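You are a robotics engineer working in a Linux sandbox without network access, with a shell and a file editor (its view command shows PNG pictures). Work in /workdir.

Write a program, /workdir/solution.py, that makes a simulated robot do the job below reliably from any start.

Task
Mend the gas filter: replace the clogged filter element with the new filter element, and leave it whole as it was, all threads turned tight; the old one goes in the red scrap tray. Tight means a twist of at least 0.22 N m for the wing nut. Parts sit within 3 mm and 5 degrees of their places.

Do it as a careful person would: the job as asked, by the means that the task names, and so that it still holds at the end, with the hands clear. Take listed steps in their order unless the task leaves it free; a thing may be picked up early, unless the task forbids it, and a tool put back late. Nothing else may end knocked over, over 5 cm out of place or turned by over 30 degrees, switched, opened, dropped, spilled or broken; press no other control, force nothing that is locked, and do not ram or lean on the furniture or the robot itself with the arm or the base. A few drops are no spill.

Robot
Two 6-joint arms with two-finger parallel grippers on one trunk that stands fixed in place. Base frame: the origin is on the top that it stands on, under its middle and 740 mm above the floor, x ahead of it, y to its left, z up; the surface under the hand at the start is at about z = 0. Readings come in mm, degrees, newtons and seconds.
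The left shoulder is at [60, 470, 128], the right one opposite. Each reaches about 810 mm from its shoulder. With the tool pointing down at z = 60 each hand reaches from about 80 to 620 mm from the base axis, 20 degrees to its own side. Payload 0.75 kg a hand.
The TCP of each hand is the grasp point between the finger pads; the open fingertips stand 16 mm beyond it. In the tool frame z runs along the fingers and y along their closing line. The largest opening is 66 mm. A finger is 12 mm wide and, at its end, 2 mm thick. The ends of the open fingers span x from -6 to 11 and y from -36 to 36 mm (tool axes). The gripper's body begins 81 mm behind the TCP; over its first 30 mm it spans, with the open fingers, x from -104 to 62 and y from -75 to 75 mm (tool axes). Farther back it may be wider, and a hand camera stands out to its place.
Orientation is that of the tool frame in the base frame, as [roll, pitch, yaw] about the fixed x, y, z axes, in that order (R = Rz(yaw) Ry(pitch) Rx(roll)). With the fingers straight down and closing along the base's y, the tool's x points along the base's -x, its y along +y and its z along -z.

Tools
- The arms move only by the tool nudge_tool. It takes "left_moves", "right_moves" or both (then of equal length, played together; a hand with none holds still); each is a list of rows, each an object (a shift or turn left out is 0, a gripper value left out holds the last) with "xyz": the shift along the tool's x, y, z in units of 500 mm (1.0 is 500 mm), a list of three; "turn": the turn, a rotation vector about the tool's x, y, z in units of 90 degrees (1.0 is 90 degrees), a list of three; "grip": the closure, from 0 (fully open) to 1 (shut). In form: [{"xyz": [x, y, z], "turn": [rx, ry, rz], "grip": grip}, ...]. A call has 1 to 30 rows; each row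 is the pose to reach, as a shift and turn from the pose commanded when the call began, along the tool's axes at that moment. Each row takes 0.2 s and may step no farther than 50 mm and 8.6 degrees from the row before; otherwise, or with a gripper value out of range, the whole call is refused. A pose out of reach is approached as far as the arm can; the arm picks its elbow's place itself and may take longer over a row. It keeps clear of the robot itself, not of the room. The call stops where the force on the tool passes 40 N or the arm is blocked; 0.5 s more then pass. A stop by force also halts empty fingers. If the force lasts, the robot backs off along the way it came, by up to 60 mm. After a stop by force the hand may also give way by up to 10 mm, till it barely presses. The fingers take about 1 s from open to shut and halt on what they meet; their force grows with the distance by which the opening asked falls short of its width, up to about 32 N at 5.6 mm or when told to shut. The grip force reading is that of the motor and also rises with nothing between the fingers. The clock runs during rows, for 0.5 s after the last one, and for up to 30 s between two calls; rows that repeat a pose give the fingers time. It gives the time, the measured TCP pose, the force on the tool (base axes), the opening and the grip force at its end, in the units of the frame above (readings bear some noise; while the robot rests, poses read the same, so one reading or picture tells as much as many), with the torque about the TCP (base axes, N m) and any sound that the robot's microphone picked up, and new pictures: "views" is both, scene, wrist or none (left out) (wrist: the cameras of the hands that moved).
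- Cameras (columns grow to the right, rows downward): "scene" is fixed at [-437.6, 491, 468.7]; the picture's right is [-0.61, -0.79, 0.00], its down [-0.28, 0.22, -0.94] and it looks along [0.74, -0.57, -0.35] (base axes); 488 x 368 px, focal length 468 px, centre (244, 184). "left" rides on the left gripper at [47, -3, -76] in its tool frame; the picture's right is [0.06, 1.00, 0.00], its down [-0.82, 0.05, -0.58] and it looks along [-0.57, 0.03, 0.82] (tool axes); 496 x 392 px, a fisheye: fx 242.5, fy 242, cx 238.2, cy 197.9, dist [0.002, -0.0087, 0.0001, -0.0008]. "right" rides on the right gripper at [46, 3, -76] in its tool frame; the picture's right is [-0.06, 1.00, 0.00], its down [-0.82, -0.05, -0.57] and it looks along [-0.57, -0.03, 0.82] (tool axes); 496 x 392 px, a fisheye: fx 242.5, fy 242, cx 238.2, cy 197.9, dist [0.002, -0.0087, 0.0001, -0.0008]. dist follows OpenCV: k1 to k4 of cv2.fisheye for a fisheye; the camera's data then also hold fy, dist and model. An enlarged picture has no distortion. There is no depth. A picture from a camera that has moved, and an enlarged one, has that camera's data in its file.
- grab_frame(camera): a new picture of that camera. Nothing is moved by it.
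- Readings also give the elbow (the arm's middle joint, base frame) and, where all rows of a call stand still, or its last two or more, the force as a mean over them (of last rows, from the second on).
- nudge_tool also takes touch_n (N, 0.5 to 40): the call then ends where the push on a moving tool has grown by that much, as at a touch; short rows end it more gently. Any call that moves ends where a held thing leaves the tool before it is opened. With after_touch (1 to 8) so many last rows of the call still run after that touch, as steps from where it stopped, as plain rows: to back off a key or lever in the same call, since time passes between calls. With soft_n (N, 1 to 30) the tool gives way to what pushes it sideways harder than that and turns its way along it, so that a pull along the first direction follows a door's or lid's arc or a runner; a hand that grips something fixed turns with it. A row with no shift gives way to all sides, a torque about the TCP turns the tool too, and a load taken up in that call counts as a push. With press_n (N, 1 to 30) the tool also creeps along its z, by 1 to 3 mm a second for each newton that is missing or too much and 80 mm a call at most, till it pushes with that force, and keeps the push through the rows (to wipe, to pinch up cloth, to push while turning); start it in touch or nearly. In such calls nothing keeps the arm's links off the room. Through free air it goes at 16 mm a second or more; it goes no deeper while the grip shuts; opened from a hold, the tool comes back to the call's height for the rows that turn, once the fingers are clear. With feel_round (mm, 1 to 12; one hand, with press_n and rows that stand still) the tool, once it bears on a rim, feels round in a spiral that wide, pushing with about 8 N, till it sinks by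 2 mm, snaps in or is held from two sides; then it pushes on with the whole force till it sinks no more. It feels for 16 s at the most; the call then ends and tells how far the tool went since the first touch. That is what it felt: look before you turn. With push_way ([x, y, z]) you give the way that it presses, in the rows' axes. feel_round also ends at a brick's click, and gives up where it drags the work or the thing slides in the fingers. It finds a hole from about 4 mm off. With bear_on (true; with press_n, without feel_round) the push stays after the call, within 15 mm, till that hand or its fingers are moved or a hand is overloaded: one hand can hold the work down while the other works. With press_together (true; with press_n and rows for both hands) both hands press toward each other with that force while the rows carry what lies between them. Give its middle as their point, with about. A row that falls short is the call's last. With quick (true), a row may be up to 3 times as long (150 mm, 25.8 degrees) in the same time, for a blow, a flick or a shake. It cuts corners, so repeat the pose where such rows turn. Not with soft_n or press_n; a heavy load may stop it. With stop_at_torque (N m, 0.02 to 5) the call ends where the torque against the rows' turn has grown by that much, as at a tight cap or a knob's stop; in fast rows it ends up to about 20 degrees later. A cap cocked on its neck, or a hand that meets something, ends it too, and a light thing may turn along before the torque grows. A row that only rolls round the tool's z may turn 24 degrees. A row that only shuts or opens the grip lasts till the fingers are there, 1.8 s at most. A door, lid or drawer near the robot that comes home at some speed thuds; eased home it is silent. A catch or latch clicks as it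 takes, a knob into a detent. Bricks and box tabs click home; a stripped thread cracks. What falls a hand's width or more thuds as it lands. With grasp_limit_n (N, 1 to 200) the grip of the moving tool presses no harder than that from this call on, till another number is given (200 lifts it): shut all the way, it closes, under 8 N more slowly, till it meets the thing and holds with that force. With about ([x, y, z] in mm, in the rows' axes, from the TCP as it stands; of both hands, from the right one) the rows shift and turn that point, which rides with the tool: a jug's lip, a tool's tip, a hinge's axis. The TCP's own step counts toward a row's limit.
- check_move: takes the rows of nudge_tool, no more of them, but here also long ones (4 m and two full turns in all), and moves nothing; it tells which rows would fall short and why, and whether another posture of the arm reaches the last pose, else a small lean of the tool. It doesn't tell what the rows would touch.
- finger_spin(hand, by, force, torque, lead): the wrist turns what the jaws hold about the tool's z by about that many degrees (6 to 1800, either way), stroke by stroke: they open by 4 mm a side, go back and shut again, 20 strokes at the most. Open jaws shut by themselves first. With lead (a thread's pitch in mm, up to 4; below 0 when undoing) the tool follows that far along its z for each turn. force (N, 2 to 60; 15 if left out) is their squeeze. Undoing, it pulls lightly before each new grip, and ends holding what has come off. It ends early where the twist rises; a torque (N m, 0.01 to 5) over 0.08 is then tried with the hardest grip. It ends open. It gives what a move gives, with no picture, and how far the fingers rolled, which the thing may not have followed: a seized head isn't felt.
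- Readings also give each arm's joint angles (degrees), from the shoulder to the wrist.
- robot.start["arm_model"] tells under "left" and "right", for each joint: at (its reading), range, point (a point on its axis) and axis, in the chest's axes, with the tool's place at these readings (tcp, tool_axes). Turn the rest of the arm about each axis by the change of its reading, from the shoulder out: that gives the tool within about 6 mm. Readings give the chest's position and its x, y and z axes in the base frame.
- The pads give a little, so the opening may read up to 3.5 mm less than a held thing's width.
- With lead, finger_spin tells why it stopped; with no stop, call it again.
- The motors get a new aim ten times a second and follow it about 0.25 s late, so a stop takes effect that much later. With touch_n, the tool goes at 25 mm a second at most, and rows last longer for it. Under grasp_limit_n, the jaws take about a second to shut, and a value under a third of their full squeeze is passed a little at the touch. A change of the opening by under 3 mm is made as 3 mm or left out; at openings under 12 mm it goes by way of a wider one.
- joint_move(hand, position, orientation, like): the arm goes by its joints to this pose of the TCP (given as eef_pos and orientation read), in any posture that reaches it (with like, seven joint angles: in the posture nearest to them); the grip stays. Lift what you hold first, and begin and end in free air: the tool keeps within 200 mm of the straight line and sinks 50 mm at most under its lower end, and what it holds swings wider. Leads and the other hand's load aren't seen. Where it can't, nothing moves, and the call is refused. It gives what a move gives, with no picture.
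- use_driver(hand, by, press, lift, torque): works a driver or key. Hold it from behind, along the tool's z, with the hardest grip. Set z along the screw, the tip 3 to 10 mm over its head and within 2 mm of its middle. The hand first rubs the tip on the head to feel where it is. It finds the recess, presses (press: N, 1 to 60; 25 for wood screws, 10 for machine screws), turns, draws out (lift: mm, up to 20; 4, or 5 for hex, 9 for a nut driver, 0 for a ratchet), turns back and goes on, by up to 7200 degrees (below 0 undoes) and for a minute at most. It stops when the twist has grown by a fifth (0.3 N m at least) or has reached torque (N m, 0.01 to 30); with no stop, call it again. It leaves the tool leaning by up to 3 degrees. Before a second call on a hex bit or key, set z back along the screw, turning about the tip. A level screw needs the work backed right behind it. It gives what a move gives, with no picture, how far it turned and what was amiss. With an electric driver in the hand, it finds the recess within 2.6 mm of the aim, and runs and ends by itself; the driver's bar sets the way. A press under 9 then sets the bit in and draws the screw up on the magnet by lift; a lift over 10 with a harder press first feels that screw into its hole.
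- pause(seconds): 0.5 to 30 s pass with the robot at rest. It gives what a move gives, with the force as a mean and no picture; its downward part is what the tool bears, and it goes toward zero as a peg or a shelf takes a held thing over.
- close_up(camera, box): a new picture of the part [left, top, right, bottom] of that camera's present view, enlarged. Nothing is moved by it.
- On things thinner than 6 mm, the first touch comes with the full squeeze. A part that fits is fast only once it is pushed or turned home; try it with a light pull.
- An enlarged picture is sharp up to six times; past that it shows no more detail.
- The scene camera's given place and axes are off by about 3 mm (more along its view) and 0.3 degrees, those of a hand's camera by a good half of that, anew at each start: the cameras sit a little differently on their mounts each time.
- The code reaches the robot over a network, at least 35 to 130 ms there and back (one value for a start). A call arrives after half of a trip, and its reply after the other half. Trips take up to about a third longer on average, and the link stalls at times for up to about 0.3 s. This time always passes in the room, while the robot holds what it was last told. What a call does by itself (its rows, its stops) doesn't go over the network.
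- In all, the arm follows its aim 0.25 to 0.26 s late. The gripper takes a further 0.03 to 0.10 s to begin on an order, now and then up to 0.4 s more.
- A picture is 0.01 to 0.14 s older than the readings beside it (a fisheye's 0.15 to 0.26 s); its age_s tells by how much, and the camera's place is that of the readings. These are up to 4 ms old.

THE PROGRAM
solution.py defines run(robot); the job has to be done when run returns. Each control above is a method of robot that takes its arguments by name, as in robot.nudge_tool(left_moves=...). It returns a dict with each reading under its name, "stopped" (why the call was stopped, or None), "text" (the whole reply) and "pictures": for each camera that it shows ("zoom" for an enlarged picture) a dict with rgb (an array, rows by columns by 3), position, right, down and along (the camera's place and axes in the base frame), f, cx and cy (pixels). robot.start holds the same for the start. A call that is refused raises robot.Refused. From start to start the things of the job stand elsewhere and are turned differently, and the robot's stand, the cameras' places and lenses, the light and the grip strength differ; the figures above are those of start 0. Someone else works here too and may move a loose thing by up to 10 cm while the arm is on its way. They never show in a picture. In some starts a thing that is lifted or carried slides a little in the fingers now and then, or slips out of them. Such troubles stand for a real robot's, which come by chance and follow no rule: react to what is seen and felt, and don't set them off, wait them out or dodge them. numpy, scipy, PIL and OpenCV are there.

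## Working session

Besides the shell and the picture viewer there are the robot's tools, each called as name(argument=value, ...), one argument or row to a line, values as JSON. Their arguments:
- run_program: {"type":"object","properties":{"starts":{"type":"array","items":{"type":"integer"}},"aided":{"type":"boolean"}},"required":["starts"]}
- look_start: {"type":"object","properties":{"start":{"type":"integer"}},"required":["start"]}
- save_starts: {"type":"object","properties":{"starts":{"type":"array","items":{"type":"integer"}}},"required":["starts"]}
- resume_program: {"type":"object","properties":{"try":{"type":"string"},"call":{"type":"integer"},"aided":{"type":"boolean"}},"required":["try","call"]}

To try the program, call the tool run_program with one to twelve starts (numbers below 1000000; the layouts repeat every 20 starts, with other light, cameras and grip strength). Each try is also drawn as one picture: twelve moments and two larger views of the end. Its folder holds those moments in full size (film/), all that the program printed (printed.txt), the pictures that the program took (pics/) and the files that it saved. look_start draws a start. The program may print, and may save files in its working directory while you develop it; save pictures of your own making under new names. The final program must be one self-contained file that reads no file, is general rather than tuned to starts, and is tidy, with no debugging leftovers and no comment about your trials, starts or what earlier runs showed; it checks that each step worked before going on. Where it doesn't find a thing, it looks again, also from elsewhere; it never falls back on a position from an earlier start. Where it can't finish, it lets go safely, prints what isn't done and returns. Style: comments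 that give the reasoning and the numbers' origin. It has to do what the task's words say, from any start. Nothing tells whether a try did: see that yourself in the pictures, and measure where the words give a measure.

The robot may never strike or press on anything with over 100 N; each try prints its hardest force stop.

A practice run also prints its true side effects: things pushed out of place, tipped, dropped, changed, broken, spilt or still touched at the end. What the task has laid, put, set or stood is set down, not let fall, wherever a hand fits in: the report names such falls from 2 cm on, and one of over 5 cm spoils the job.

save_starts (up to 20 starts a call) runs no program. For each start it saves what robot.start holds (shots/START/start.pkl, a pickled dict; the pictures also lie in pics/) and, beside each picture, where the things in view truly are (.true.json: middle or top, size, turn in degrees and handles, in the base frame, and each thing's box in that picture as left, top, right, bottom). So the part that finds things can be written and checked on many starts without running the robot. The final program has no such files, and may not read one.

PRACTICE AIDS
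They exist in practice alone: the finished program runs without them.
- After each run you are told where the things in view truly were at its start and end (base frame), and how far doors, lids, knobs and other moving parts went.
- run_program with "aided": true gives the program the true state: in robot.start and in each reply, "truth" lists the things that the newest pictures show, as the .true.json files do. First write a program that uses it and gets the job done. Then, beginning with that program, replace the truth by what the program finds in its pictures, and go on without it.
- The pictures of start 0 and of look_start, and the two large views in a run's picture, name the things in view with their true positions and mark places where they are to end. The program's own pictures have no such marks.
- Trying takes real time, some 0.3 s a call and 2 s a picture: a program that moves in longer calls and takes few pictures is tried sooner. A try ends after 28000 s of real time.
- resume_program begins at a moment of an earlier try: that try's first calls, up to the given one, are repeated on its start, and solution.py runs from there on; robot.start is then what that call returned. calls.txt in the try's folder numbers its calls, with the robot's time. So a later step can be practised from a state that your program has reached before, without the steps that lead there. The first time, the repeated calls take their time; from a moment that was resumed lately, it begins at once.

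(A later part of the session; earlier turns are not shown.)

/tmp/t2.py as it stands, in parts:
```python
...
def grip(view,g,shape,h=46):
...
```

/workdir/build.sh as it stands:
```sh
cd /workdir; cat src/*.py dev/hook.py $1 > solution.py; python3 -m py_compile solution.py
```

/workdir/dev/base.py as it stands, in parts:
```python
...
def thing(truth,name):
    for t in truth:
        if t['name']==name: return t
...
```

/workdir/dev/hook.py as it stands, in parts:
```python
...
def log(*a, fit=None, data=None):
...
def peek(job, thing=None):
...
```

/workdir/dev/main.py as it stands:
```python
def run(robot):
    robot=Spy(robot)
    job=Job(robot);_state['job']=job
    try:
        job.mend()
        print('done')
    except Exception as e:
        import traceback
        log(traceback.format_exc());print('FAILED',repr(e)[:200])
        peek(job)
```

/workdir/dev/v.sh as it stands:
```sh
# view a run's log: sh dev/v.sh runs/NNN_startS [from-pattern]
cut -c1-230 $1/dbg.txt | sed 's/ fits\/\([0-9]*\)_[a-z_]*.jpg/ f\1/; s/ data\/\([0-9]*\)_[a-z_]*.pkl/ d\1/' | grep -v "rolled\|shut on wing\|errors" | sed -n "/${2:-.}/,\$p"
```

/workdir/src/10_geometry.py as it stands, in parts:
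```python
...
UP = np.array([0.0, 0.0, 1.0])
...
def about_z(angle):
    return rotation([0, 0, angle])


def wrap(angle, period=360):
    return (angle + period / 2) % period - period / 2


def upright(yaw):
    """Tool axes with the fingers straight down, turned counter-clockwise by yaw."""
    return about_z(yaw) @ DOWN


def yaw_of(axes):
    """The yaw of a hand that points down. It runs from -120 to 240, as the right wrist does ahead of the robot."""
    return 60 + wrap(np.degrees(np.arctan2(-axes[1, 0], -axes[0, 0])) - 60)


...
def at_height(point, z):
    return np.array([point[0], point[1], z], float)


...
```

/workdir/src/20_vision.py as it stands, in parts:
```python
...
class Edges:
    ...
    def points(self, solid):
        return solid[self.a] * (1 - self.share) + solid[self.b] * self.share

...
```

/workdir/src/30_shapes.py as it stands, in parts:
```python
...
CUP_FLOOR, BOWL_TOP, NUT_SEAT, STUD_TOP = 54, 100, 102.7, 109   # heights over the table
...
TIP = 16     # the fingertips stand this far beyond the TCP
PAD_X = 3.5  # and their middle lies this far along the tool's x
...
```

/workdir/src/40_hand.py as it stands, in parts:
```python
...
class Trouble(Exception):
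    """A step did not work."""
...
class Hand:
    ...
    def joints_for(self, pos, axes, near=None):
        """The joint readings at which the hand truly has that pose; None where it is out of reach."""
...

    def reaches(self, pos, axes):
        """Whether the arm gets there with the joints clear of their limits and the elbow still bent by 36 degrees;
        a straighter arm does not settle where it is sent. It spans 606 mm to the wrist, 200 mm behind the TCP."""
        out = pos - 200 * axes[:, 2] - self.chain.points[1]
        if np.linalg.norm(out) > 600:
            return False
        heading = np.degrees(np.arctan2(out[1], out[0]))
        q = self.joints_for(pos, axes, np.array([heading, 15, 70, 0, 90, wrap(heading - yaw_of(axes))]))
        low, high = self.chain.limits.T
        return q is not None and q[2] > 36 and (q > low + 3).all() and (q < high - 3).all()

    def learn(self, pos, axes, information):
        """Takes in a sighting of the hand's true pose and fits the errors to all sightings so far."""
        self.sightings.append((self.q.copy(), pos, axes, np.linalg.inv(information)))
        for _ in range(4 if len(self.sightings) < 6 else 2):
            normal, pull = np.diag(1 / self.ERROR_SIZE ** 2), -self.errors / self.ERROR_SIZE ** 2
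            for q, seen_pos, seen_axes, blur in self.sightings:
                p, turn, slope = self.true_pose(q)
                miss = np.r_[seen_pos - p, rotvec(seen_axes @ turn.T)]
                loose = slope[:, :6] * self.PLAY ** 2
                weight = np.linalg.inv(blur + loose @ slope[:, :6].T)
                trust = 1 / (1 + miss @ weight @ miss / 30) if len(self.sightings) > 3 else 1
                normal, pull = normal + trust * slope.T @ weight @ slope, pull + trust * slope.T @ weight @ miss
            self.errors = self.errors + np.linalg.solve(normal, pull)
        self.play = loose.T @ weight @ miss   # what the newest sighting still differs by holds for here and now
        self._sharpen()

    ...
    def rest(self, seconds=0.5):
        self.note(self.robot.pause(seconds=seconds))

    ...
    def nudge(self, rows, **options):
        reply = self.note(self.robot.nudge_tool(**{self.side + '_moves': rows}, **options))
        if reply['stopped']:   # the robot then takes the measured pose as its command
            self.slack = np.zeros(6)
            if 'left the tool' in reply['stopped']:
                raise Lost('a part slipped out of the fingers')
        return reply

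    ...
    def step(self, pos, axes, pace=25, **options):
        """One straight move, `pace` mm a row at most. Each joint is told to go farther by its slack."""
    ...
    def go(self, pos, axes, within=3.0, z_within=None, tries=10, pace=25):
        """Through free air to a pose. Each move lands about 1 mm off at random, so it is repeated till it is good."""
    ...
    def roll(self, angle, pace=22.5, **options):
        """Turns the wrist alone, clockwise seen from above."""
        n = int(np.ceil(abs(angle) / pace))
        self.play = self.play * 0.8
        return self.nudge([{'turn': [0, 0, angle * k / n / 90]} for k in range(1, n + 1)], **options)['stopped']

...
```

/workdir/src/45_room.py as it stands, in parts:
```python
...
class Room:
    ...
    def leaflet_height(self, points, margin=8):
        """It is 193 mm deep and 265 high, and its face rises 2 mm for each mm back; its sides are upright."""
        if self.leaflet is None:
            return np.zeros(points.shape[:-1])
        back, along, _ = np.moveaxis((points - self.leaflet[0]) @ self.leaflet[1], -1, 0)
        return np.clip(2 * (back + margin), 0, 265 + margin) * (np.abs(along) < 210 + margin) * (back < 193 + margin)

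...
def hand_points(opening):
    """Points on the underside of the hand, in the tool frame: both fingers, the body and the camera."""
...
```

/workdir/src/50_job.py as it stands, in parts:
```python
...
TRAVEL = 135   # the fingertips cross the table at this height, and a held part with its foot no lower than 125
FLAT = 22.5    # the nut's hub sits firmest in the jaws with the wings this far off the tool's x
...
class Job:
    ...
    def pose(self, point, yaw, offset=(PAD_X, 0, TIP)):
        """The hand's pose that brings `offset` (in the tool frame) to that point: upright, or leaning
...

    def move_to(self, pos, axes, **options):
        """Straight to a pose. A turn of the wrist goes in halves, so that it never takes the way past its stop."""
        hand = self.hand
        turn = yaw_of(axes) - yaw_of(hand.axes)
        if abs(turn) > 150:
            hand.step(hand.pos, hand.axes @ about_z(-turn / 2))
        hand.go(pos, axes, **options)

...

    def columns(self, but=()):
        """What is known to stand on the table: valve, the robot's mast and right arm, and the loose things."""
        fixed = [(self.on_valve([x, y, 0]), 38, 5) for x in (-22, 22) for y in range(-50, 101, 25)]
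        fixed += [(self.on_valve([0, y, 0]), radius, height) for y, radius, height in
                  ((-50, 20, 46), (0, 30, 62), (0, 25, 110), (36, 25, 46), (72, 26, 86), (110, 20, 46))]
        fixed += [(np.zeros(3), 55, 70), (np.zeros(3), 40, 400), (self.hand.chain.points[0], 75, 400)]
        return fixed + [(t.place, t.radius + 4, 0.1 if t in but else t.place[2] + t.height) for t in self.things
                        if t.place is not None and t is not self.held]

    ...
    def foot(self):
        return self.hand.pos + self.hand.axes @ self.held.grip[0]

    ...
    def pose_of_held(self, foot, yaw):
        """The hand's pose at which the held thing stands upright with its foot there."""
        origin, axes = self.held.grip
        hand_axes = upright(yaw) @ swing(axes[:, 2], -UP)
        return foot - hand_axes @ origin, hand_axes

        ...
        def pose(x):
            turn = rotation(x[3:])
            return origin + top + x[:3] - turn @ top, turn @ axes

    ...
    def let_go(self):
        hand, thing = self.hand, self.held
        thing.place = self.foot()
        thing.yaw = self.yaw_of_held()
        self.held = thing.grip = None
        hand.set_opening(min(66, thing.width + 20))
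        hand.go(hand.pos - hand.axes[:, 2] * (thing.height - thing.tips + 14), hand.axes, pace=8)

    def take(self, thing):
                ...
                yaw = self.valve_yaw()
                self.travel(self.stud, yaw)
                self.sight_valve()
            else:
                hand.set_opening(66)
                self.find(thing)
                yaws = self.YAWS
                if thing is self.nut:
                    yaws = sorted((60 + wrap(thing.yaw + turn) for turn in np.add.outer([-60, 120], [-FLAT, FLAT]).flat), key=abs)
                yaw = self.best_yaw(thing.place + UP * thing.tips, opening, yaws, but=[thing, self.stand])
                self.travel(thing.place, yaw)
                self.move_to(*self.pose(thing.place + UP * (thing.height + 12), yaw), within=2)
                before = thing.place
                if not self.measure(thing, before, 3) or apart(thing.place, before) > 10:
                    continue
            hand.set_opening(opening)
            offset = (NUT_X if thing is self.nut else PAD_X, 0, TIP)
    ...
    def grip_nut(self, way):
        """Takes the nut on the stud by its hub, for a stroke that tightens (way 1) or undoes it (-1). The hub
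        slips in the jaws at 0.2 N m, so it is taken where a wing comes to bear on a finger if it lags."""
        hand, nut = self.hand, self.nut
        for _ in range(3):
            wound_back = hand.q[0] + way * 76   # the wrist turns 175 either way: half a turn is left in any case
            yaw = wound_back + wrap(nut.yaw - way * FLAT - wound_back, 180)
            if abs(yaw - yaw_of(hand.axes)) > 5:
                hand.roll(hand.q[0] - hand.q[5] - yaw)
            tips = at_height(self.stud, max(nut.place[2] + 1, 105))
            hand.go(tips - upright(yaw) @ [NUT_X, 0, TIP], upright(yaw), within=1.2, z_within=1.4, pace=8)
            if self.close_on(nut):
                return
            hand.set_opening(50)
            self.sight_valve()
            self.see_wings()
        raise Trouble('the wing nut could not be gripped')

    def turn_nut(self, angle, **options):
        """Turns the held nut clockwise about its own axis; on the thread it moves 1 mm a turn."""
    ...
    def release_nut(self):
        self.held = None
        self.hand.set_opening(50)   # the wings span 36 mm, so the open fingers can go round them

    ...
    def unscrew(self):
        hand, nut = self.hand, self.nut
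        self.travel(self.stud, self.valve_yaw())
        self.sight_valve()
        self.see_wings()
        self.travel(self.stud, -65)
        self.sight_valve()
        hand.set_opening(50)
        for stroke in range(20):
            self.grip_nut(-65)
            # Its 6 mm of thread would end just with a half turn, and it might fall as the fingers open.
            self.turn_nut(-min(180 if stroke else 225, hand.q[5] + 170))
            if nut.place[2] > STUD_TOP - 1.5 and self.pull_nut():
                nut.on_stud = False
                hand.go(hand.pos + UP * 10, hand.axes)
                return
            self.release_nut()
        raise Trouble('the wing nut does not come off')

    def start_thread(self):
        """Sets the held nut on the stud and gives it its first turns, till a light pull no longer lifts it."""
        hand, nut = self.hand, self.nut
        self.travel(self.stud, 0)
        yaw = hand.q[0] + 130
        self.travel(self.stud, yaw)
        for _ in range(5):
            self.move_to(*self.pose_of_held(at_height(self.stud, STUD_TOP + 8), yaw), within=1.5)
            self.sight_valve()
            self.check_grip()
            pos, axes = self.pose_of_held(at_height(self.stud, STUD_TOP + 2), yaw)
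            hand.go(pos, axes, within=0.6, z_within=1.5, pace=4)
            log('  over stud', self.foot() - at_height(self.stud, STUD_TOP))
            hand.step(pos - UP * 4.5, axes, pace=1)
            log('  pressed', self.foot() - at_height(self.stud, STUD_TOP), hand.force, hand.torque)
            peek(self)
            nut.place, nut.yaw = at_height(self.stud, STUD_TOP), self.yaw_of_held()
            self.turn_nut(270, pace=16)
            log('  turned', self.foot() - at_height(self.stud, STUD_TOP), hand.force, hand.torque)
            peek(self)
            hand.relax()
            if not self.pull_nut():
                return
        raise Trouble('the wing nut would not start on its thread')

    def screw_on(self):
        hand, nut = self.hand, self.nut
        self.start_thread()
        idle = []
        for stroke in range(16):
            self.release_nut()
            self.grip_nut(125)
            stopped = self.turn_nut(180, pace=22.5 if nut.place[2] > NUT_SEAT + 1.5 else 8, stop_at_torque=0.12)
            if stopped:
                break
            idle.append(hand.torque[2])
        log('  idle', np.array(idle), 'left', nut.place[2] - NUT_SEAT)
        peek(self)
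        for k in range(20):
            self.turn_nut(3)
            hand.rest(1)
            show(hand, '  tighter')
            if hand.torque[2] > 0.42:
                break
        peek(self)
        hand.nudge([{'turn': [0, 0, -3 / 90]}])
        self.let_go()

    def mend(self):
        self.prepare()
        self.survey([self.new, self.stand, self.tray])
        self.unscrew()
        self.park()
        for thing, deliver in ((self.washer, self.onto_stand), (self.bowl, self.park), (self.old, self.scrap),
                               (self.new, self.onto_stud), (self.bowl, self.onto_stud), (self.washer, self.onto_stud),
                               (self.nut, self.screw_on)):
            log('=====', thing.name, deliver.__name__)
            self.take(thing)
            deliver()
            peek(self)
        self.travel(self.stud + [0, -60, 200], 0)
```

```bash
cd /workdir && python3 - <<'E'
p='src/10_geometry.py';s=open(p).read()
s=s.replace('''    """The yaw of a hand that points down. It runs from -120 to 240, as the right wrist does ahead of the robot."""
    return 60 + wrap(np.degrees(np.arctan2(-axes[1, 0], -axes[0, 0])) - 60)
''','''    """The yaw of a hand that points down."""
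    return np.degrees(np.arctan2(-axes[1, 0], -axes[0, 0]))
''')
open(p,'w').write(s)

p='src/40_hand.py';s=open(p).read()
a=s.index("    def reaches(self");b=s.index("    def learn(self")
s=s[:a]+'''    def posture(self, pos, axes):
        """The joint readings for a pose that points about downward, whatever the arm's pose is now."""
        out = pos - 200 * axes[:, 2] - self.chain.points[1]   # the wrist is 200 mm behind the TCP
        if np.linalg.norm(out) > 604:                         # and 606 mm from the shoulder at the most
            return None
        heading = np.degrees(np.arctan2(out[1], out[0]))
        q = self.joints_for(pos, axes, np.array([heading, 15, 70, 0, 90, wrap(heading - yaw_of(axes))]))
        return None if q is None else np.r_[q[:5], wrap(q[5])]

    def reaches(self, pos, axes):
        """Whether the arm gets there with its joints clear of their limits and the elbow bent by 36 degrees;
        a straighter arm does not settle where it is sent."""
        q, (low, high) = self.posture(pos, axes), self.chain.limits.T
        return q is not None and q[2] > 36 and (q > low + 3).all() and (q < high - 3).all()

'''+s[b:]
open(p,'w').write(s)

p='src/50_job.py';s=open(p).read()
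a=s.index("    def move_to(self");b=s.index("    def columns(self")
s=s[:a]+'''    def turn_to(self, pos, axes):
        """How far the hand yaws on its way to a pose, going the way round that the wrist's stops allow."""
        hand = self.hand
        q = hand.posture(pos, axes)
        if q is None:
            raise Trouble('a place is out of reach')
        return (q[0] - q[5]) - (hand.q[0] - hand.q[5])

    def move_to(self, pos, axes, **options):
        """Straight to a pose. A long turn goes in halves, since a move takes the shorter way round."""
        hand, turn = self.hand, self.turn_to(pos, axes)
        if abs(turn) > 150:
            hand.step(hand.pos, hand.axes @ about_z(-turn / 2))
        hand.go(pos, axes, **options)

    def travel(self, point, yaw):
        """Up, and across at a height that clears the valve and the leaflet; ends over the point."""
        hand = self.hand
        offset = self.held.grip[0] if self.held else np.array([PAD_X, 0, TIP])
        now, was = hand.pos + hand.axes @ offset, yaw_of(hand.axes)
        height = max(TRAVEL - 10 * bool(self.held), point[2])
        turn = self.turn_to(*self.pose(at_height(point, height), yaw, offset))
        swept = np.array([(hand_points(66) - offset) @ upright(was + k * turn).T
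                          + at_height(now + k * (point - now), 0) for k in np.linspace(0, 1, 12)])
        over = self.room.leaflet_height(swept, 15) - swept[..., 2]
        if over.max() > height: log('      travel higher', over.max(), over[-1].max())
        if now[2] < max(height, over.max()) - 6:
            hand.go(*self.pose(at_height(now, max(height, over.max())), was, offset), within=6)
        if over.max() > height:
            self.move_to(*self.pose(at_height(point, over.max()), yaw, offset), within=6)
        self.move_to(*self.pose(at_height(point, max(height, over[-1].max())), yaw, offset), within=4)

'''+s[b:]
s=s.replace('''yaws = sorted((60 + wrap(thing.yaw + turn) for turn in np.add.outer([-60, 120], [-FLAT, FLAT]).flat), key=abs)''',
 '''yaws = sorted(wrap(thing.yaw + np.array([-FLAT, FLAT, 180 - FLAT, 180 + FLAT])), key=abs)''')
a=s.index("            wound_back = ");b=s.index("            tips = at_height(self.stud, max(nut")
s=s[:a]+'''            yaw = nut.yaw - way * FLAT
            wrist = wrap(hand.q[5] + yaw_of(hand.axes) - yaw + way * 78, 180) - way * 78   # wound back for the stroke
            yaw = yaw_of(hand.axes) + hand.q[5] - wrist
            if abs(wrist - hand.q[5]) > 5:
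                hand.roll(wrist - hand.q[5])
'''+s[b:]
s=s.replace("self.grip_nut(-65)","self.grip_nut(-1)")
a=s.index("            pos, axes = self.pose_of_held(at_height(self.stud, STUD_TOP + 2), yaw)");b=s.index("            log('  pressed'")
s=s[:a]+'''            pos, axes = self.pose_of_held(at_height(self.stud, STUD_TOP), yaw)
            hand.go(pos + UP * 5, axes, within=0.6, z_within=1.5, pace=4)
            for height in (2, -2.5):   # slowly; the arm's give turns the last 3 mm into a push of 5 to 10 N
                hand.step(pos + UP * height, axes, pace=1)
                log('  over stud', self.foot() - at_height(self.stud, STUD_TOP))
'''+s[b:]
a=s.index("        idle = []\n");b=s.index("    def mend(self")
s=s[:a]+'''        idle = []
        for stroke in range(16):
            self.release_nut()
            self.grip_nut(1)
            if self.turn_nut(min(180, 170 - hand.q[5]), pace=22.5 if nut.place[2] > NUT_SEAT + 1.5 else 8,
                             stop_at_torque=0.12):
                break
            idle.append(hand.torque[2])
        log('  idle', np.array(idle), 'left', nut.place[2] - NUT_SEAT)
        peek(self)
        if hand.q[5] > 100:
            self.release_nut()
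            self.grip_nut(1)
        twists = []
        while hand.q[5] < 168 and (len(twists) < 3 or np.mean(twists[-3:]) < 0.31):
            self.turn_nut(3)
            hand.rest(1)
            twists.append(hand.torque[2] - np.median(idle))
        log('  twists', np.array(twists), hand.opening)
        peek(self)
        hand.nudge([{'turn': [0, 0, -3 / 90]}])
        self.let_go()

'''+s[b:]
open(p,'w').write(s)
E
sh build.sh dev/main.py
```

```text
(no output)
```

run_program(
  starts=[20,21,22,23,24,25,26,27,28,29,31,34],
  aided=true,
)

```text
start 20: the program ran to its end; ended at 734 s after 602 calls; force stops 0; side effects: none; picture: runs/020_start20/film.png
truly, at the start (base frame, mm): new filter element middle [367.0, -25.0, 16.0], turned 37.0 degrees; filter bowl middle [270.0, -60.0, 77.0], turned -90.0 degrees; red fibre washer middle [270.0, -60.0, 101.0], turned -90.0 degrees; wing nut middle [270.0, -60.0, 112.0], turned -90.0 degrees; scrap top [159.0, 147.0, 4.0], turned -82.0 degrees; washer stand middle [330.0, -300.0, 13.0], turned -90.0 degrees; red scrap tray middle [159.0, 147.0, 15.0], turned -82.0 degrees; leaflet middle [546.0, 30.0, 133.0], turned -78.0 degrees
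truly, at the end (base frame, mm): new filter element middle [270.0, -60.0, 70.0], turned 17.0 degrees; filter bowl middle [269.0, -60.0, 77.0], turned -91.0 degrees; red fibre washer middle [270.0, -59.0, 101.0], turned -90.0 degrees; wing nut middle [270.0, -60.0, 112.0], turned -14.0 degrees; clogged filter element middle [160.0, 146.0, 20.0], turned -67.0 degrees; scrap top [159.0, 147.0, 4.0], turned -82.0 degrees; washer stand middle [329.0, -300.0, 13.0], turned -90.0 degrees; leaflet middle [546.0, 30.0, 133.0], turned -78.0 degrees; red scrap tray middle [159.0, 147.0, 15.0], turned -82.0 degrees
done

start 21: the program ran to its end; ended at 435 s after 389 calls; force stops 0; side effects: none; picture: runs/020_start21/film.png
truly, at the start (base frame, mm): new filter element middle [173.0, -227.0, 16.0], turned -140.0 degrees; filter bowl middle [170.0, -60.0, 77.0], turned -90.0 degrees; red fibre washer middle [170.0, -60.0, 101.0], turned -90.0 degrees; wing nut middle [170.0, -60.0, 112.0], turned -90.0 degrees; scrap top [102.0, 165.0, 4.0], turned -111.0 degrees; pipe tee middle [560.0, 500.0, 24.0], turned -65.0 degrees; washer stand middle [230.0, -300.0, 13.0], turned -90.0 degrees; leaflet middle [421.0, -52.0, 133.0], turned -88.0 degrees; length of timber middle [560.0, -520.0, 19.0], turned -94.0 degrees
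truly, at the end (base frame, mm): new filter element middle [170.0, -59.0, 70.0], turned -142.0 degrees; filter bowl middle [6.0, -93.0, 23.0], turned -117.0 degrees; wing nut middle [76.0, -199.0, 10.0], turned 160.0 degrees; clogged filter element middle [102.0, 168.0, 20.0], turned -75.0 degrees; scrap top [102.0, 165.0, 4.0], turned -111.0 degrees; red scrap tray middle [102.0, 165.0, 15.0], turned -111.0 degrees; pipe tee middle [560.0, 500.0, 24.0], turned -65.0 degrees; washer stand middle [230.0, -300.0, 13.0], turned -90.0 degrees; leaflet middle [421.0, -52.0, 133.0], turned -88.0 degrees
FAILED Trouble('the bowl could not be picked up')

start 22: the program ran to its end; ended at 709 s after 550 calls; force stops 0; side effects: none; picture: runs/020_start22/film.png
truly, at the start (base frame, mm): new filter element middle [169.0, -346.0, 16.0], turned 70.0 degrees; filter bowl middle [220.0, -160.0, 77.0], turned -90.0 degrees; red fibre washer middle [220.0, -160.0, 101.0], turned -90.0 degrees; wing nut middle [220.0, -160.0, 112.0], turned -90.0 degrees; scrap top [194.0, 79.0, 4.0], turned -115.0 degrees; washer stand middle [280.0, -400.0, 13.0], turned -90.0 degrees; pipe tee middle [611.0, 400.0, 24.0], turned -65.0 degrees
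truly, at the end (base frame, mm): filter bowl middle [220.0, -160.0, 77.0], turned -90.0 degrees; red fibre washer middle [220.0, -160.0, 101.0], turned -91.0 degrees; wing nut middle [220.0, -160.0, 112.0], turned -14.0 degrees; clogged filter element middle [195.0, 80.0, 20.0], turned -90.0 degrees; scrap top [194.0, 79.0, 4.0], turned -115.0 degrees; washer stand middle [280.0, -400.0, 13.0], turned -90.0 degrees; leaflet middle [511.0, -67.0, 133.0], turned -71.0 degrees; red scrap tray middle [194.0, 79.0, 15.0], turned -115.0 degrees; pipe tee middle [611.0, 400.0, 24.0], turned -65.0 degrees
done

start 23: the program ran to its end; ended at 687 s after 571 calls; force stops 0; side effects: none; picture: runs/020_start23/film.png
truly, at the start (base frame, mm): new filter element middle [308.0, -163.0, 16.0], turned -82.0 degrees; filter bowl middle [270.0, -60.0, 77.0], turned -90.0 degrees; red fibre washer middle [270.0, -60.0, 101.0], turned -90.0 degrees; wing nut middle [270.0, -60.0, 112.0], turned -90.0 degrees; scrap top [316.0, 162.0, 4.0], turned -79.0 degrees; red scrap tray middle [316.0, 162.0, 15.0], turned -79.0 degrees; leaflet middle [538.0, 60.0, 133.0], turned -79.0 degrees; washer stand middle [330.0, -300.0, 13.0], turned -90.0 degrees
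truly, at the end (base frame, mm): new filter element middle [270.0, -60.0, 70.0], turned -13.0 degrees; filter bowl middle [270.0, -60.0, 77.0], turned -52.0 degrees; red fibre washer middle [270.0, -61.0, 101.0], turned -92.0 degrees; wing nut middle [270.0, -60.0, 112.0], turned -11.0 degrees; clogged filter element middle [318.0, 168.0, 20.0], turned -28.0 degrees; scrap top [315.0, 161.0, 4.0], turned -79.0 degrees; washer stand middle [330.0, -302.0, 13.0], turned -90.0 degrees; leaflet middle [538.0, 60.0, 133.0], turned -79.0 degrees; red scrap tray middle [315.0, 161.0, 15.0], turned -79.0 degrees
done

start 24: the program ran to its end; ended at 677 s after 570 calls; force stops 1, the hardest at 40 N; side effects: none; picture: runs/020_start24/film.png
truly, at the start (base frame, mm): new filter element middle [158.0, -249.0, 16.0], turned 173.0 degrees; filter bowl middle [170.0, -110.0, 77.0], turned -90.0 degrees; red fibre washer middle [170.0, -110.0, 101.0], turned -90.0 degrees; wing nut middle [170.0, -110.0, 112.0], turned -90.0 degrees; scrap top [108.0, 181.0, 4.0], turned -55.0 degrees; washer stand middle [230.0, -350.0, 13.0], turned -90.0 degrees; pipe tee middle [561.0, 450.0, 24.0], turned -65.0 degrees; leaflet middle [361.0, 20.0, 133.0], turned -95.0 degrees
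truly, at the end (base frame, mm): filter bowl middle [170.0, -109.0, 77.0], turned -94.0 degrees; red fibre washer middle [170.0, -110.0, 101.0], turned -57.0 degrees; wing nut middle [170.0, -110.0, 112.0], turned -2.0 degrees; clogged filter element middle [110.0, 185.0, 20.0], turned -7.0 degrees; scrap top [108.0, 181.0, 4.0], turned -55.0 degrees; washer stand middle [230.0, -350.0, 13.0], turned -90.0 degrees; leaflet middle [361.0, 20.0, 133.0], turned -95.0 degrees; pipe tee middle [561.0, 450.0, 24.0], turned -65.0 degrees; red scrap tray middle [108.0, 181.0, 15.0], turned -55.0 degrees
done

start 25: the program ran to its end; ended at 680 s after 541 calls; force stops 0; side effects: none; picture: runs/020_start25/film.png
truly, at the start (base frame, mm): new filter element middle [89.0, -261.0, 16.0], turned 122.0 degrees; filter bowl middle [220.0, -60.0, 77.0], turned -90.0 degrees; red fibre washer middle [220.0, -60.0, 101.0], turned -90.0 degrees; wing nut middle [220.0, -60.0, 112.0], turned -90.0 degrees; scrap top [121.0, 240.0, 4.0], turned -107.0 degrees; leaflet middle [470.0, 65.0, 133.0], turned -96.0 degrees; washer stand middle [280.0, -300.0, 13.0], turned -90.0 degrees; red scrap tray middle [121.0, 240.0, 15.0], turned -107.0 degrees
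truly, at the end (base frame, mm): new filter element middle [220.0, -60.0, 70.0], turned 126.0 degrees; filter bowl middle [220.0, -60.0, 77.0], turned -96.0 degrees; red fibre washer middle [220.0, -61.0, 101.0], turned -90.0 degrees; wing nut middle [220.0, -60.0, 112.0], turned -11.0 degrees; clogged filter element middle [122.0, 249.0, 20.0], turned -7.0 degrees; scrap top [121.0, 239.0, 4.0], turned -107.0 degrees; washer stand middle [280.0, -300.0, 13.0], turned -90.0 degrees; leaflet middle [470.0, 65.0, 133.0], turned -96.0 degrees; red scrap tray middle [121.0, 239.0, 15.0], turned -107.0 degrees; pipe tee middle [610.0, 500.0, 24.0], turned -65.0 degrees
done

start 26: the program ran to its end; ended at 674 s after 563 calls; force stops 0; side effects: none; picture: runs/020_start26/film.png
truly, at the start (base frame, mm): new filter element middle [92.0, -67.0, 16.0], turned 54.0 degrees; filter bowl middle [220.0, -110.0, 77.0], turned -90.0 degrees; red fibre washer middle [220.0, -110.0, 101.0], turned -90.0 degrees; wing nut middle [220.0, -110.0, 112.0], turned -90.0 degrees; scrap top [125.0, 181.0, 4.0], turned -94.0 degrees; washer stand middle [280.0, -350.0, 13.0], turned -90.0 degrees; leaflet middle [483.0, -11.0, 133.0], turned -82.0 degrees; red scrap tray middle [125.0, 181.0, 15.0], turned -94.0 degrees
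truly, at the end (base frame, mm): new filter element middle [220.0, -110.0, 70.0], turned 76.0 degrees; filter bowl middle [220.0, -110.0, 77.0], turned -90.0 degrees; red fibre washer middle [220.0, -110.0, 101.0], turned -90.0 degrees; wing nut middle [220.0, -110.0, 112.0], turned -12.0 degrees; clogged filter element middle [126.0, 182.0, 20.0], turned -18.0 degrees; scrap top [125.0, 181.0, 4.0], turned -94.0 degrees; washer stand middle [280.0, -350.0, 13.0], turned -90.0 degrees; leaflet middle [483.0, -11.0, 133.0], turned -82.0 degrees; red scrap tray middle [125.0, 181.0, 15.0], turned -94.0 degrees; pipe tee middle [611.0, 450.0, 24.0], turned -65.0 degrees
done

start 27: the program ran to its end; ended at 705 s after 544 calls; force stops 0; side effects: none; picture: runs/020_start27/film.png
truly, at the start (base frame, mm): new filter element middle [180.0, -336.0, 16.0], turned 58.0 degrees; filter bowl middle [170.0, -160.0, 77.0], turned -90.0 degrees; red fibre washer middle [170.0, -160.0, 101.0], turned -90.0 degrees; wing nut middle [170.0, -160.0, 112.0], turned -90.0 degrees; scrap top [170.0, 98.0, 4.0], turned -94.0 degrees; washer stand middle [230.0, -400.0, 13.0], turned -90.0 degrees; pipe tee middle [561.0, 400.0, 24.0], turned -65.0 degrees; length of timber middle [560.0, -620.0, 19.0], turned -94.0 degrees
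truly, at the end (base frame, mm): filter bowl middle [170.0, -161.0, 77.0], turned -90.0 degrees; red fibre washer middle [170.0, -159.0, 101.0], turned -90.0 degrees; wing nut middle [170.0, -160.0, 112.0], turned -4.0 degrees; clogged filter element middle [172.0, 102.0, 20.0], turned -89.0 degrees; scrap top [170.0, 98.0, 4.0], turned -94.0 degrees; washer stand middle [229.0, -401.0, 13.0], turned -90.0 degrees; leaflet middle [417.0, -75.0, 133.0], turned -83.0 degrees; red scrap tray middle [170.0, 98.0, 15.0], turned -94.0 degrees; pipe tee middle [561.0, 400.0, 24.0], turned -65.0 degrees
done

start 28: the program ran to its end; ended at 699 s after 570 calls; force stops 1, the hardest at 40 N; side effects: none; picture: runs/020_start28/film.png
truly, at the start (base frame, mm): new filter element middle [323.0, -218.0, 16.0], turned -21.0 degrees; filter bowl middle [270.0, -60.0, 77.0], turned -90.0 degrees; red fibre washer middle [270.0, -60.0, 101.0], turned -90.0 degrees; wing nut middle [270.0, -60.0, 112.0], turned -90.0 degrees; scrap top [155.0, 174.0, 4.0], turned -106.0 degrees; washer stand middle [330.0, -300.0, 13.0], turned -90.0 degrees; red scrap tray middle [155.0, 174.0, 15.0], turned -106.0 degrees; leaflet middle [570.0, -78.0, 133.0], turned -77.0 degrees
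truly, at the end (base frame, mm): new filter element middle [270.0, -60.0, 70.0], turned -20.0 degrees; filter bowl middle [270.0, -59.0, 77.0], turned -90.0 degrees; red fibre washer middle [270.0, -59.0, 101.0], turned -89.0 degrees; wing nut middle [270.0, -60.0, 112.0], turned -10.0 degrees; clogged filter element middle [155.0, 176.0, 20.0], turned -167.0 degrees; scrap top [155.0, 174.0, 4.0], turned -106.0 degrees; washer stand middle [330.0, -300.0, 13.0], turned -90.0 degrees; leaflet middle [570.0, -78.0, 133.0], turned -77.0 degrees; red scrap tray middle [155.0, 174.0, 15.0], turned -106.0 degrees
done

start 29: the program ran to its end; ended at 223 s after 177 calls; force stops 0; side effects: fv peg is still touched; fv washer is still touched; picture: runs/020_start29/film.png
truly, at the start (base frame, mm): new filter element middle [41.0, -159.0, 16.0], turned -29.0 degrees; filter bowl middle [220.0, -110.0, 77.0], turned -90.0 degrees; red fibre washer middle [220.0, -110.0, 101.0], turned -90.0 degrees; wing nut middle [220.0, -110.0, 112.0], turned -90.0 degrees; scrap top [197.0, 136.0, 4.0], turned -56.0 degrees; washer stand middle [280.0, -350.0, 13.0], turned -90.0 degrees; leaflet middle [500.0, -103.0, 133.0], turned -107.0 degrees; pipe tee middle [611.0, 450.0, 24.0], turned -65.0 degrees
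truly, at the end (base frame, mm): new filter element middle [41.0, -159.0, 16.0], turned -29.0 degrees; filter bowl middle [220.0, -110.0, 77.0], turned -90.0 degrees; red fibre washer middle [276.0, -348.0, 32.0], turned -168.0 degrees; wing nut middle [108.0, -235.0, 10.0], turned 155.0 degrees; scrap top [197.0, 136.0, 4.0], turned -56.0 degrees; washer stand middle [280.0, -351.0, 13.0], turned -90.0 degrees; leaflet middle [500.0, -103.0, 133.0], turned -107.0 degrees; pipe tee middle [611.0, 450.0, 24.0], turned -65.0 degrees; length of timber middle [610.0, -570.0, 19.0], turned -94.0 degrees
FAILED Lost('a part slipped out of the fingers')

start 31: the program ran to its end; ended at 722 s after 558 calls; force stops 0; side effects: none; picture: runs/020_start31/film.png
truly, at the start (base frame, mm): new filter element middle [72.0, -127.0, 16.0], turned 34.0 degrees; filter bowl middle [270.0, -60.0, 77.0], turned -90.0 degrees; red fibre washer middle [270.0, -60.0, 101.0], turned -90.0 degrees; wing nut middle [270.0, -60.0, 112.0], turned -90.0 degrees; scrap top [175.0, 186.0, 4.0], turned -91.0 degrees; leaflet middle [530.0, -71.0, 133.0], turned -84.0 degrees; washer stand middle [330.0, -300.0, 13.0], turned -90.0 degrees; red scrap tray middle [175.0, 186.0, 15.0], turned -91.0 degrees
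truly, at the end (base frame, mm): new filter element middle [270.0, -60.0, 70.0], turned 44.0 degrees; filter bowl middle [270.0, -60.0, 77.0], turned -91.0 degrees; red fibre washer middle [270.0, -59.0, 101.0], turned -62.0 degrees; wing nut middle [270.0, -60.0, 112.0], turned -11.0 degrees; clogged filter element middle [178.0, 190.0, 20.0], turned 14.0 degrees; scrap top [175.0, 186.0, 4.0], turned -91.0 degrees; washer stand middle [330.0, -300.0, 13.0], turned -90.0 degrees; leaflet middle [530.0, -71.0, 133.0], turned -84.0 degrees; red scrap tray middle [175.0, 186.0, 15.0], turned -91.0 degrees
done

start 34: the program ran to its end; ended at 734 s after 614 calls; force stops 0; side effects: none; picture: runs/020_start34/film.png
truly, at the start (base frame, mm): new filter element middle [227.0, -148.0, 16.0], turned -49.0 degrees; filter bowl middle [270.0, 40.0, 77.0], turned -90.0 degrees; red fibre washer middle [270.0, 40.0, 101.0], turned -90.0 degrees; wing nut middle [270.0, 40.0, 112.0], turned -90.0 degrees; scrap top [139.0, 223.0, 4.0], turned -122.0 degrees; washer stand middle [330.0, -200.0, 13.0], turned -90.0 degrees; leaflet middle [568.0, 138.0, 133.0], turned -73.0 degrees; red scrap tray middle [139.0, 223.0, 15.0], turned -122.0 degrees
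truly, at the end (base frame, mm): new filter element middle [270.0, 40.0, 70.0], turned -51.0 degrees; filter bowl middle [270.0, 41.0, 77.0], turned -90.0 degrees; red fibre washer middle [269.0, 40.0, 101.0], turned -86.0 degrees; wing nut middle [270.0, 40.0, 112.0], turned 28.0 degrees; clogged filter element middle [139.0, 231.0, 20.0], turned -19.0 degrees; scrap top [139.0, 223.0, 4.0], turned -122.0 degrees; washer stand middle [328.0, -200.0, 13.0], turned -90.0 degrees; red scrap tray middle [139.0, 223.0, 15.0], turned -122.0 degrees; leaflet middle [568.0, 138.0, 133.0], turned -73.0 degrees
done
```

```bash
cd /workdir; for s in 20 22 23 24 25 26 27 28 31 34; do echo -n "$s "; grep "idle\|twists" runs/020_start$s/dbg.txt | sed 's/.*left/left/; s/.*twists//' | tr '\n' ' ' | cut -c1-200; echo; done; for s in 24 28; do grep -B3 -A3 "40 N" runs/020_start$s/dbg.txt | cut -c1-150; done
```

```text
20 left 0.38   [0.03 0.1  0.07 0.09 0.15 0.12 0.21 0.2  0.15 0.21 0.18 0.29 0.24 0.3  0.35 0.38] 13.8  

22 left 0.38   [0.04 0.1  0.04 0.14 0.12 0.23 0.17 0.17 0.14 0.18 0.23 0.26 0.24 0.3  0.36 0.47] 14.1  

23 left 0.4   [0.07 0.06 0.07 0.08 0.07 0.14 0.14 0.16 0.2  0.18 0.13 0.19 0.19 0.25 0.22 0.31 0.35 0.41] 13.8  

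24 left 0.36   [0.07 0.09 0.16 0.13 0.18 0.18 0.2  0.21 0.22 0.29 0.28 0.34 0.36] 13.6  

25 left 0.38   [0.07 0.12 0.1  0.07 0.1  0.12 0.14 0.14 0.17 0.18 0.18 0.24 0.24 0.35 0.28 0.4 ] 13.9  

26 left 0.37   [0.16 0.15 0.15 0.18 0.2  0.17 0.17 0.23 0.29 0.24 0.27 0.33 0.36] 13.7  

27 left 0.36   [0.07 0.12 0.14 0.15 0.18 0.16 0.16 0.22 0.22 0.23 0.27 0.34 0.36] 13.8  

28 left 0.39   [0.06 0.07 0.08 0.1  0.1  0.1  0.18 0.16 0.19 0.17 0.21 0.22 0.25 0.29 0.28 0.32 0.33] 13.9  

31 left 0.39   [0.07 0.09 0.05 0.1  0.06 0.14 0.19 0.19 0.2  0.25 0.22 0.22 0.29 0.32 0.34] 13.8  

34 left 0.32   [0.07 0.1  0.1  0.1  0.1  0.17 0.16 0.14 0.16 0.2  0.22 0.3  0.3  0.33] 13.7  

[421]     [ 0.07  0.01 -0.12 -0.03 -0.16  0.96] [22 37 24 29] [-0.08 -0.01  0.1   0.03 -0.39  1.08] [23 37 26 28] 
[421] grip wing nut [ 0.07  0.01 -0.12 -0.03 -0.16  0.96] origin [ 0.56  0.05 17.45] [22 37 24 29] [0.27 1.   0.86 0.76] [0.16 0.03 0.26 0.2  0.24 0.1
[428]   over stud [ 0.1  -1.22  2.06] 
[429]   >> nudge_tool stopped in row 3 (right hand): the force on the tool passed its limit at 40 N (the readings are from after the stop); the comman
[429]   over stud [-0.41 -0.32  1.13] 
[429]   pressed [-0.41 -0.32  1.13] [-0.3 -3.4 -2.5] [ 0.25 -0.01 -0.02] 
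[431]       truth wing nut [170.0, -110.0, 120.0] yaw -1.0 tilt 0 [110.0, 130.0] 
[425] sight [ 0.1   0.37 -0.14  0.24 -0.06  0.01] [194  26  16  19   9   9   0  16  17] [0.17 0.2  0.12 0.07 0.08 0.03] fits/085_sight.jpg
[427]     [ 0.11 -0.   -0.26 -0.24 -0.58 -0.48] [21 37 33 23] [-0.02 -0.01 -0.05 -0.2  -0.83 -0.43] [21 37 33 23] 
[427] grip wing nut [ 0.11 -0.   -0.26 -0.24 -0.58 -0.48] origin [ 1.9  -0.08 17.94] [21 37 33 23] [0.25 1.   0.87 0.79] [0.18 0.03 0.31 0.19 0.21 0.1
[436]   >> nudge_tool stopped in row 3 (right hand): the force on the tool passed its limit at 40 N (the readings are from after the stop); the comman
[436]   over stud [-0.91 -1.09  2.35] 
[437]   over stud [-0.81 -0.19  0.27] 
[437]   pressed [-0.81 -0.19  0.27] [-1.3 -3.1 13.4] [-0.16  0.07  0.04] 
```

```bash
cd /workdir && sh dev/v.sh runs/020_start21 "===== bowl onto" | cut -c1-170 | head -40; sh dev/v.sh runs/020_start29 "===== washer" | cut -c1-190 | grep -v "^  " | head -40
```

```text
[335] ===== bowl onto_stud 
[342] measure bowl [ -67.06 -100.    127.23   57.6 ] [-0.92  0.16  0.54] [16  0] [0.1 0. ] [0.52 0.17 0.42 4.54] f056 d057
[342]   spot bowl [ 12.   -82.86   0.  ] 0.74 
[342]   spot bowl [ 274.29 -226.86    0.  ] 0.49 
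[342]   spot bowl [  99.43 -103.43    0.  ] 0.47 
[344] measure bowl [ 17.67 -79.19  -2.65  67.14] [ 5.67  3.67 -2.65] [101   0] [0.62 0.  ] [0.19 0.05 0.26 2.09] f058 d059
[349] measure bowl [ 14.57 -79.53  -5.3   59.55] [-3.1  -0.34 -2.65] [99  5] [0.52 0.18] [0.05 0.05 0.28 1.85] f060 d061
[349] best_yaw 70 [-365 -365 -345 -345 -303 -288 -303 -288 -288 -288 -365 -365] 
[354] measure bowl [ 14.04 -79.39  -3.94  59.89] [-0.53  0.14  1.36] [35  6] [0.19 0.21] [0.08 0.13 0.39 3.14] f062 d063
[361] measure bowl [ 13.85 -79.62  -3.26  59.1 ] [-0.72 -0.09  2.04] [108   2] [0.57 0.07] [0.05 0.06 0.21 1.65] f064 d065
[361] best_yaw 70 [-363 -363 -343 -343 -301 -286 -301 -286 -286 -286 -363 -363] 
[365] measure bowl [ 13.75 -79.03  -2.62  57.08] [-0.1   0.58  0.64] [39  4] [0.21 0.14] [0.08 0.11 0.25 3.28] f066 d067
[372] measure bowl [ 13.9  -79.68  -3.2   57.25] [ 0.05 -0.06  0.06] [107   5] [0.57 0.18] [0.05 0.06 0.21 1.64] f068 d069
[372] best_yaw 70 [-363 -363 -343 -343 -301 -286 -301 -286 -286 -286 -363 -363] 
[376] measure bowl [ 13.8  -79.01  -2.54  59.37] [-0.1   0.67  0.65] [40  4] [0.22 0.14] [0.09 0.09 0.27 2.76] f070 d071
[383] measure bowl [ 13.92 -79.74  -3.43  55.93] [ 0.02 -0.06 -0.23] [107   3] [0.57 0.11] [0.05 0.06 0.22 1.6 ] f072 d073
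[383] best_yaw 70 [-363 -363 -343 -343 -301 -286 -301 -286 -286 -286 -363 -363] 
[387] measure bowl [ 13.85 -78.93  -2.53  56.93] [-0.07  0.8   0.9 ] [37  3] [0.2  0.11] [0.09 0.1  0.26 3.28] f074 d075
[387] Traceback (most recent call last):
  File "solution.py", line 1365, in run
    job.mend()
    ~~~~~~~~^^
  File "solution.py", line 1299, in mend
    self.take(thing)
    ~~~~~~~~~^^^^^^^
  File "solution.py", line 1059, in take
    raise Trouble('the %s could not be picked up' % thing.name)
<run_path>.Trouble: the bowl could not be picked up
 
[145] ===== washer onto_stand 
[149] sight [-0.65  0.1  -0.11 -0.02  0.01  0.05] [225  25   3  20  29  18  17  11   0] [0.15 0.21 0.11 0.07 0.06 0.03] f023
[155]   shut on washer pos [ 216.7  -100.99  110.45] rot [-0.19  0.04  3.12] F [-0.8 -1.  -0.6] T [ 0.14 -0.04  0.02] w 21.2 15.5 q6 64.09 t 203.3 
[158]     [-0.5  -0.17  0.12 -0.02  0.14 -0.35] [164] [-0.47 -0.17  0.06 -0.02  0.29 -0.86] [167] 
[158] grip washer [-0.5  -0.17  0.12 -0.02  0.14 -0.35] origin [ 2.9  -0.17 10.57] [164] [0.88] [0.06 0.02 0.13 0.23 0.3  1.22] f024 d025
[164] measure washer stand [ 289.92 -335.3     1.68    2.75] [2.32 4.08 3.58] [191] [0.98] [0.04 0.03 0.16 0.08] f026 d027
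[164] best_yaw 20 [ 5 20 15 15 20  5 20 20 20 20 20 20] 
[168]     [ 0.07  0.06 -0.31  0.01  0.39 -0.97] [169] [ 0.12  0.06 -0.43  0.    0.72  2.37] [170] 
[168] grip washer [ 0.07  0.06 -0.31  0.01  0.39 -0.97] origin [ 2.97 -0.11 10.26] [169] [0.9] [0.06 0.01 0.12 0.23 0.28 1.21] f028 d029
[170] measure washer stand [ 290.12 -336.83    1.66    2.56] [ 0.2  -1.53 -0.02] [146] [0.85] [0.04 0.04 0.14 0.1 ] f030 d031
[172]   over pin [0.63 0.03 3.41] 
[173]   lower 0 [-1.    0.52  0.13] F [ 1.3 -0.1  8.1] w 21.2 
[174]   lower 1 [-0.58  0.82 -2.07] F [-0.8  0.6  9.3] w 21.1 
[175]   >> nudge_tool stopped in row 2 (right hand): the held thing left the tool; the commanded pose is now the measured one ['stopped in row 2 (right hand): the held thing left the tool; t
[175] Traceback (most recent call last):
<run_path>.Lost: a part slipped out of the fingers
 
[177]       truth new filter element [41.0, -159.0, 16.0] yaw -29.0 tilt 0 [0.0, 32.0] 
[177]       truth filter bowl [220.0, -110.0, 77.0] yaw -90.0 tilt 0 [54.0, 100.0] 
[177]       truth red fibre washer [276.0, -348.0, 32.0] yaw -168.0 tilt 91 [19.0, 45.0] 
[177]       truth wing nut [108.0, -235.0, 10.0] yaw 155.0 tilt 0 [0.0, 19.0] 
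[177]       truth scrap None yaw -56.0 tilt None None 
[177]       truth washer stand [280.0, -351.0, 13.0] yaw -90.0 tilt 0 [0.0, 25.0] 
[177]       truth leaflet [500.0, -103.0, 133.0] yaw -107.0 tilt 0 [0.0, 265.0] 
[177]       truth pipe tee [611.0, 450.0, 24.0] yaw -65.0 tilt 1 [-1.0, 48.0] 
[177]       truth red scrap tray [197.0, 136.0, 15.0] yaw -56.0 tilt 0 [0.0, 30.0] 
[177]       truth length of timber [610.0, -570.0, 19.0] yaw -94.0 tilt 0 [0.0, 38.0] 
```

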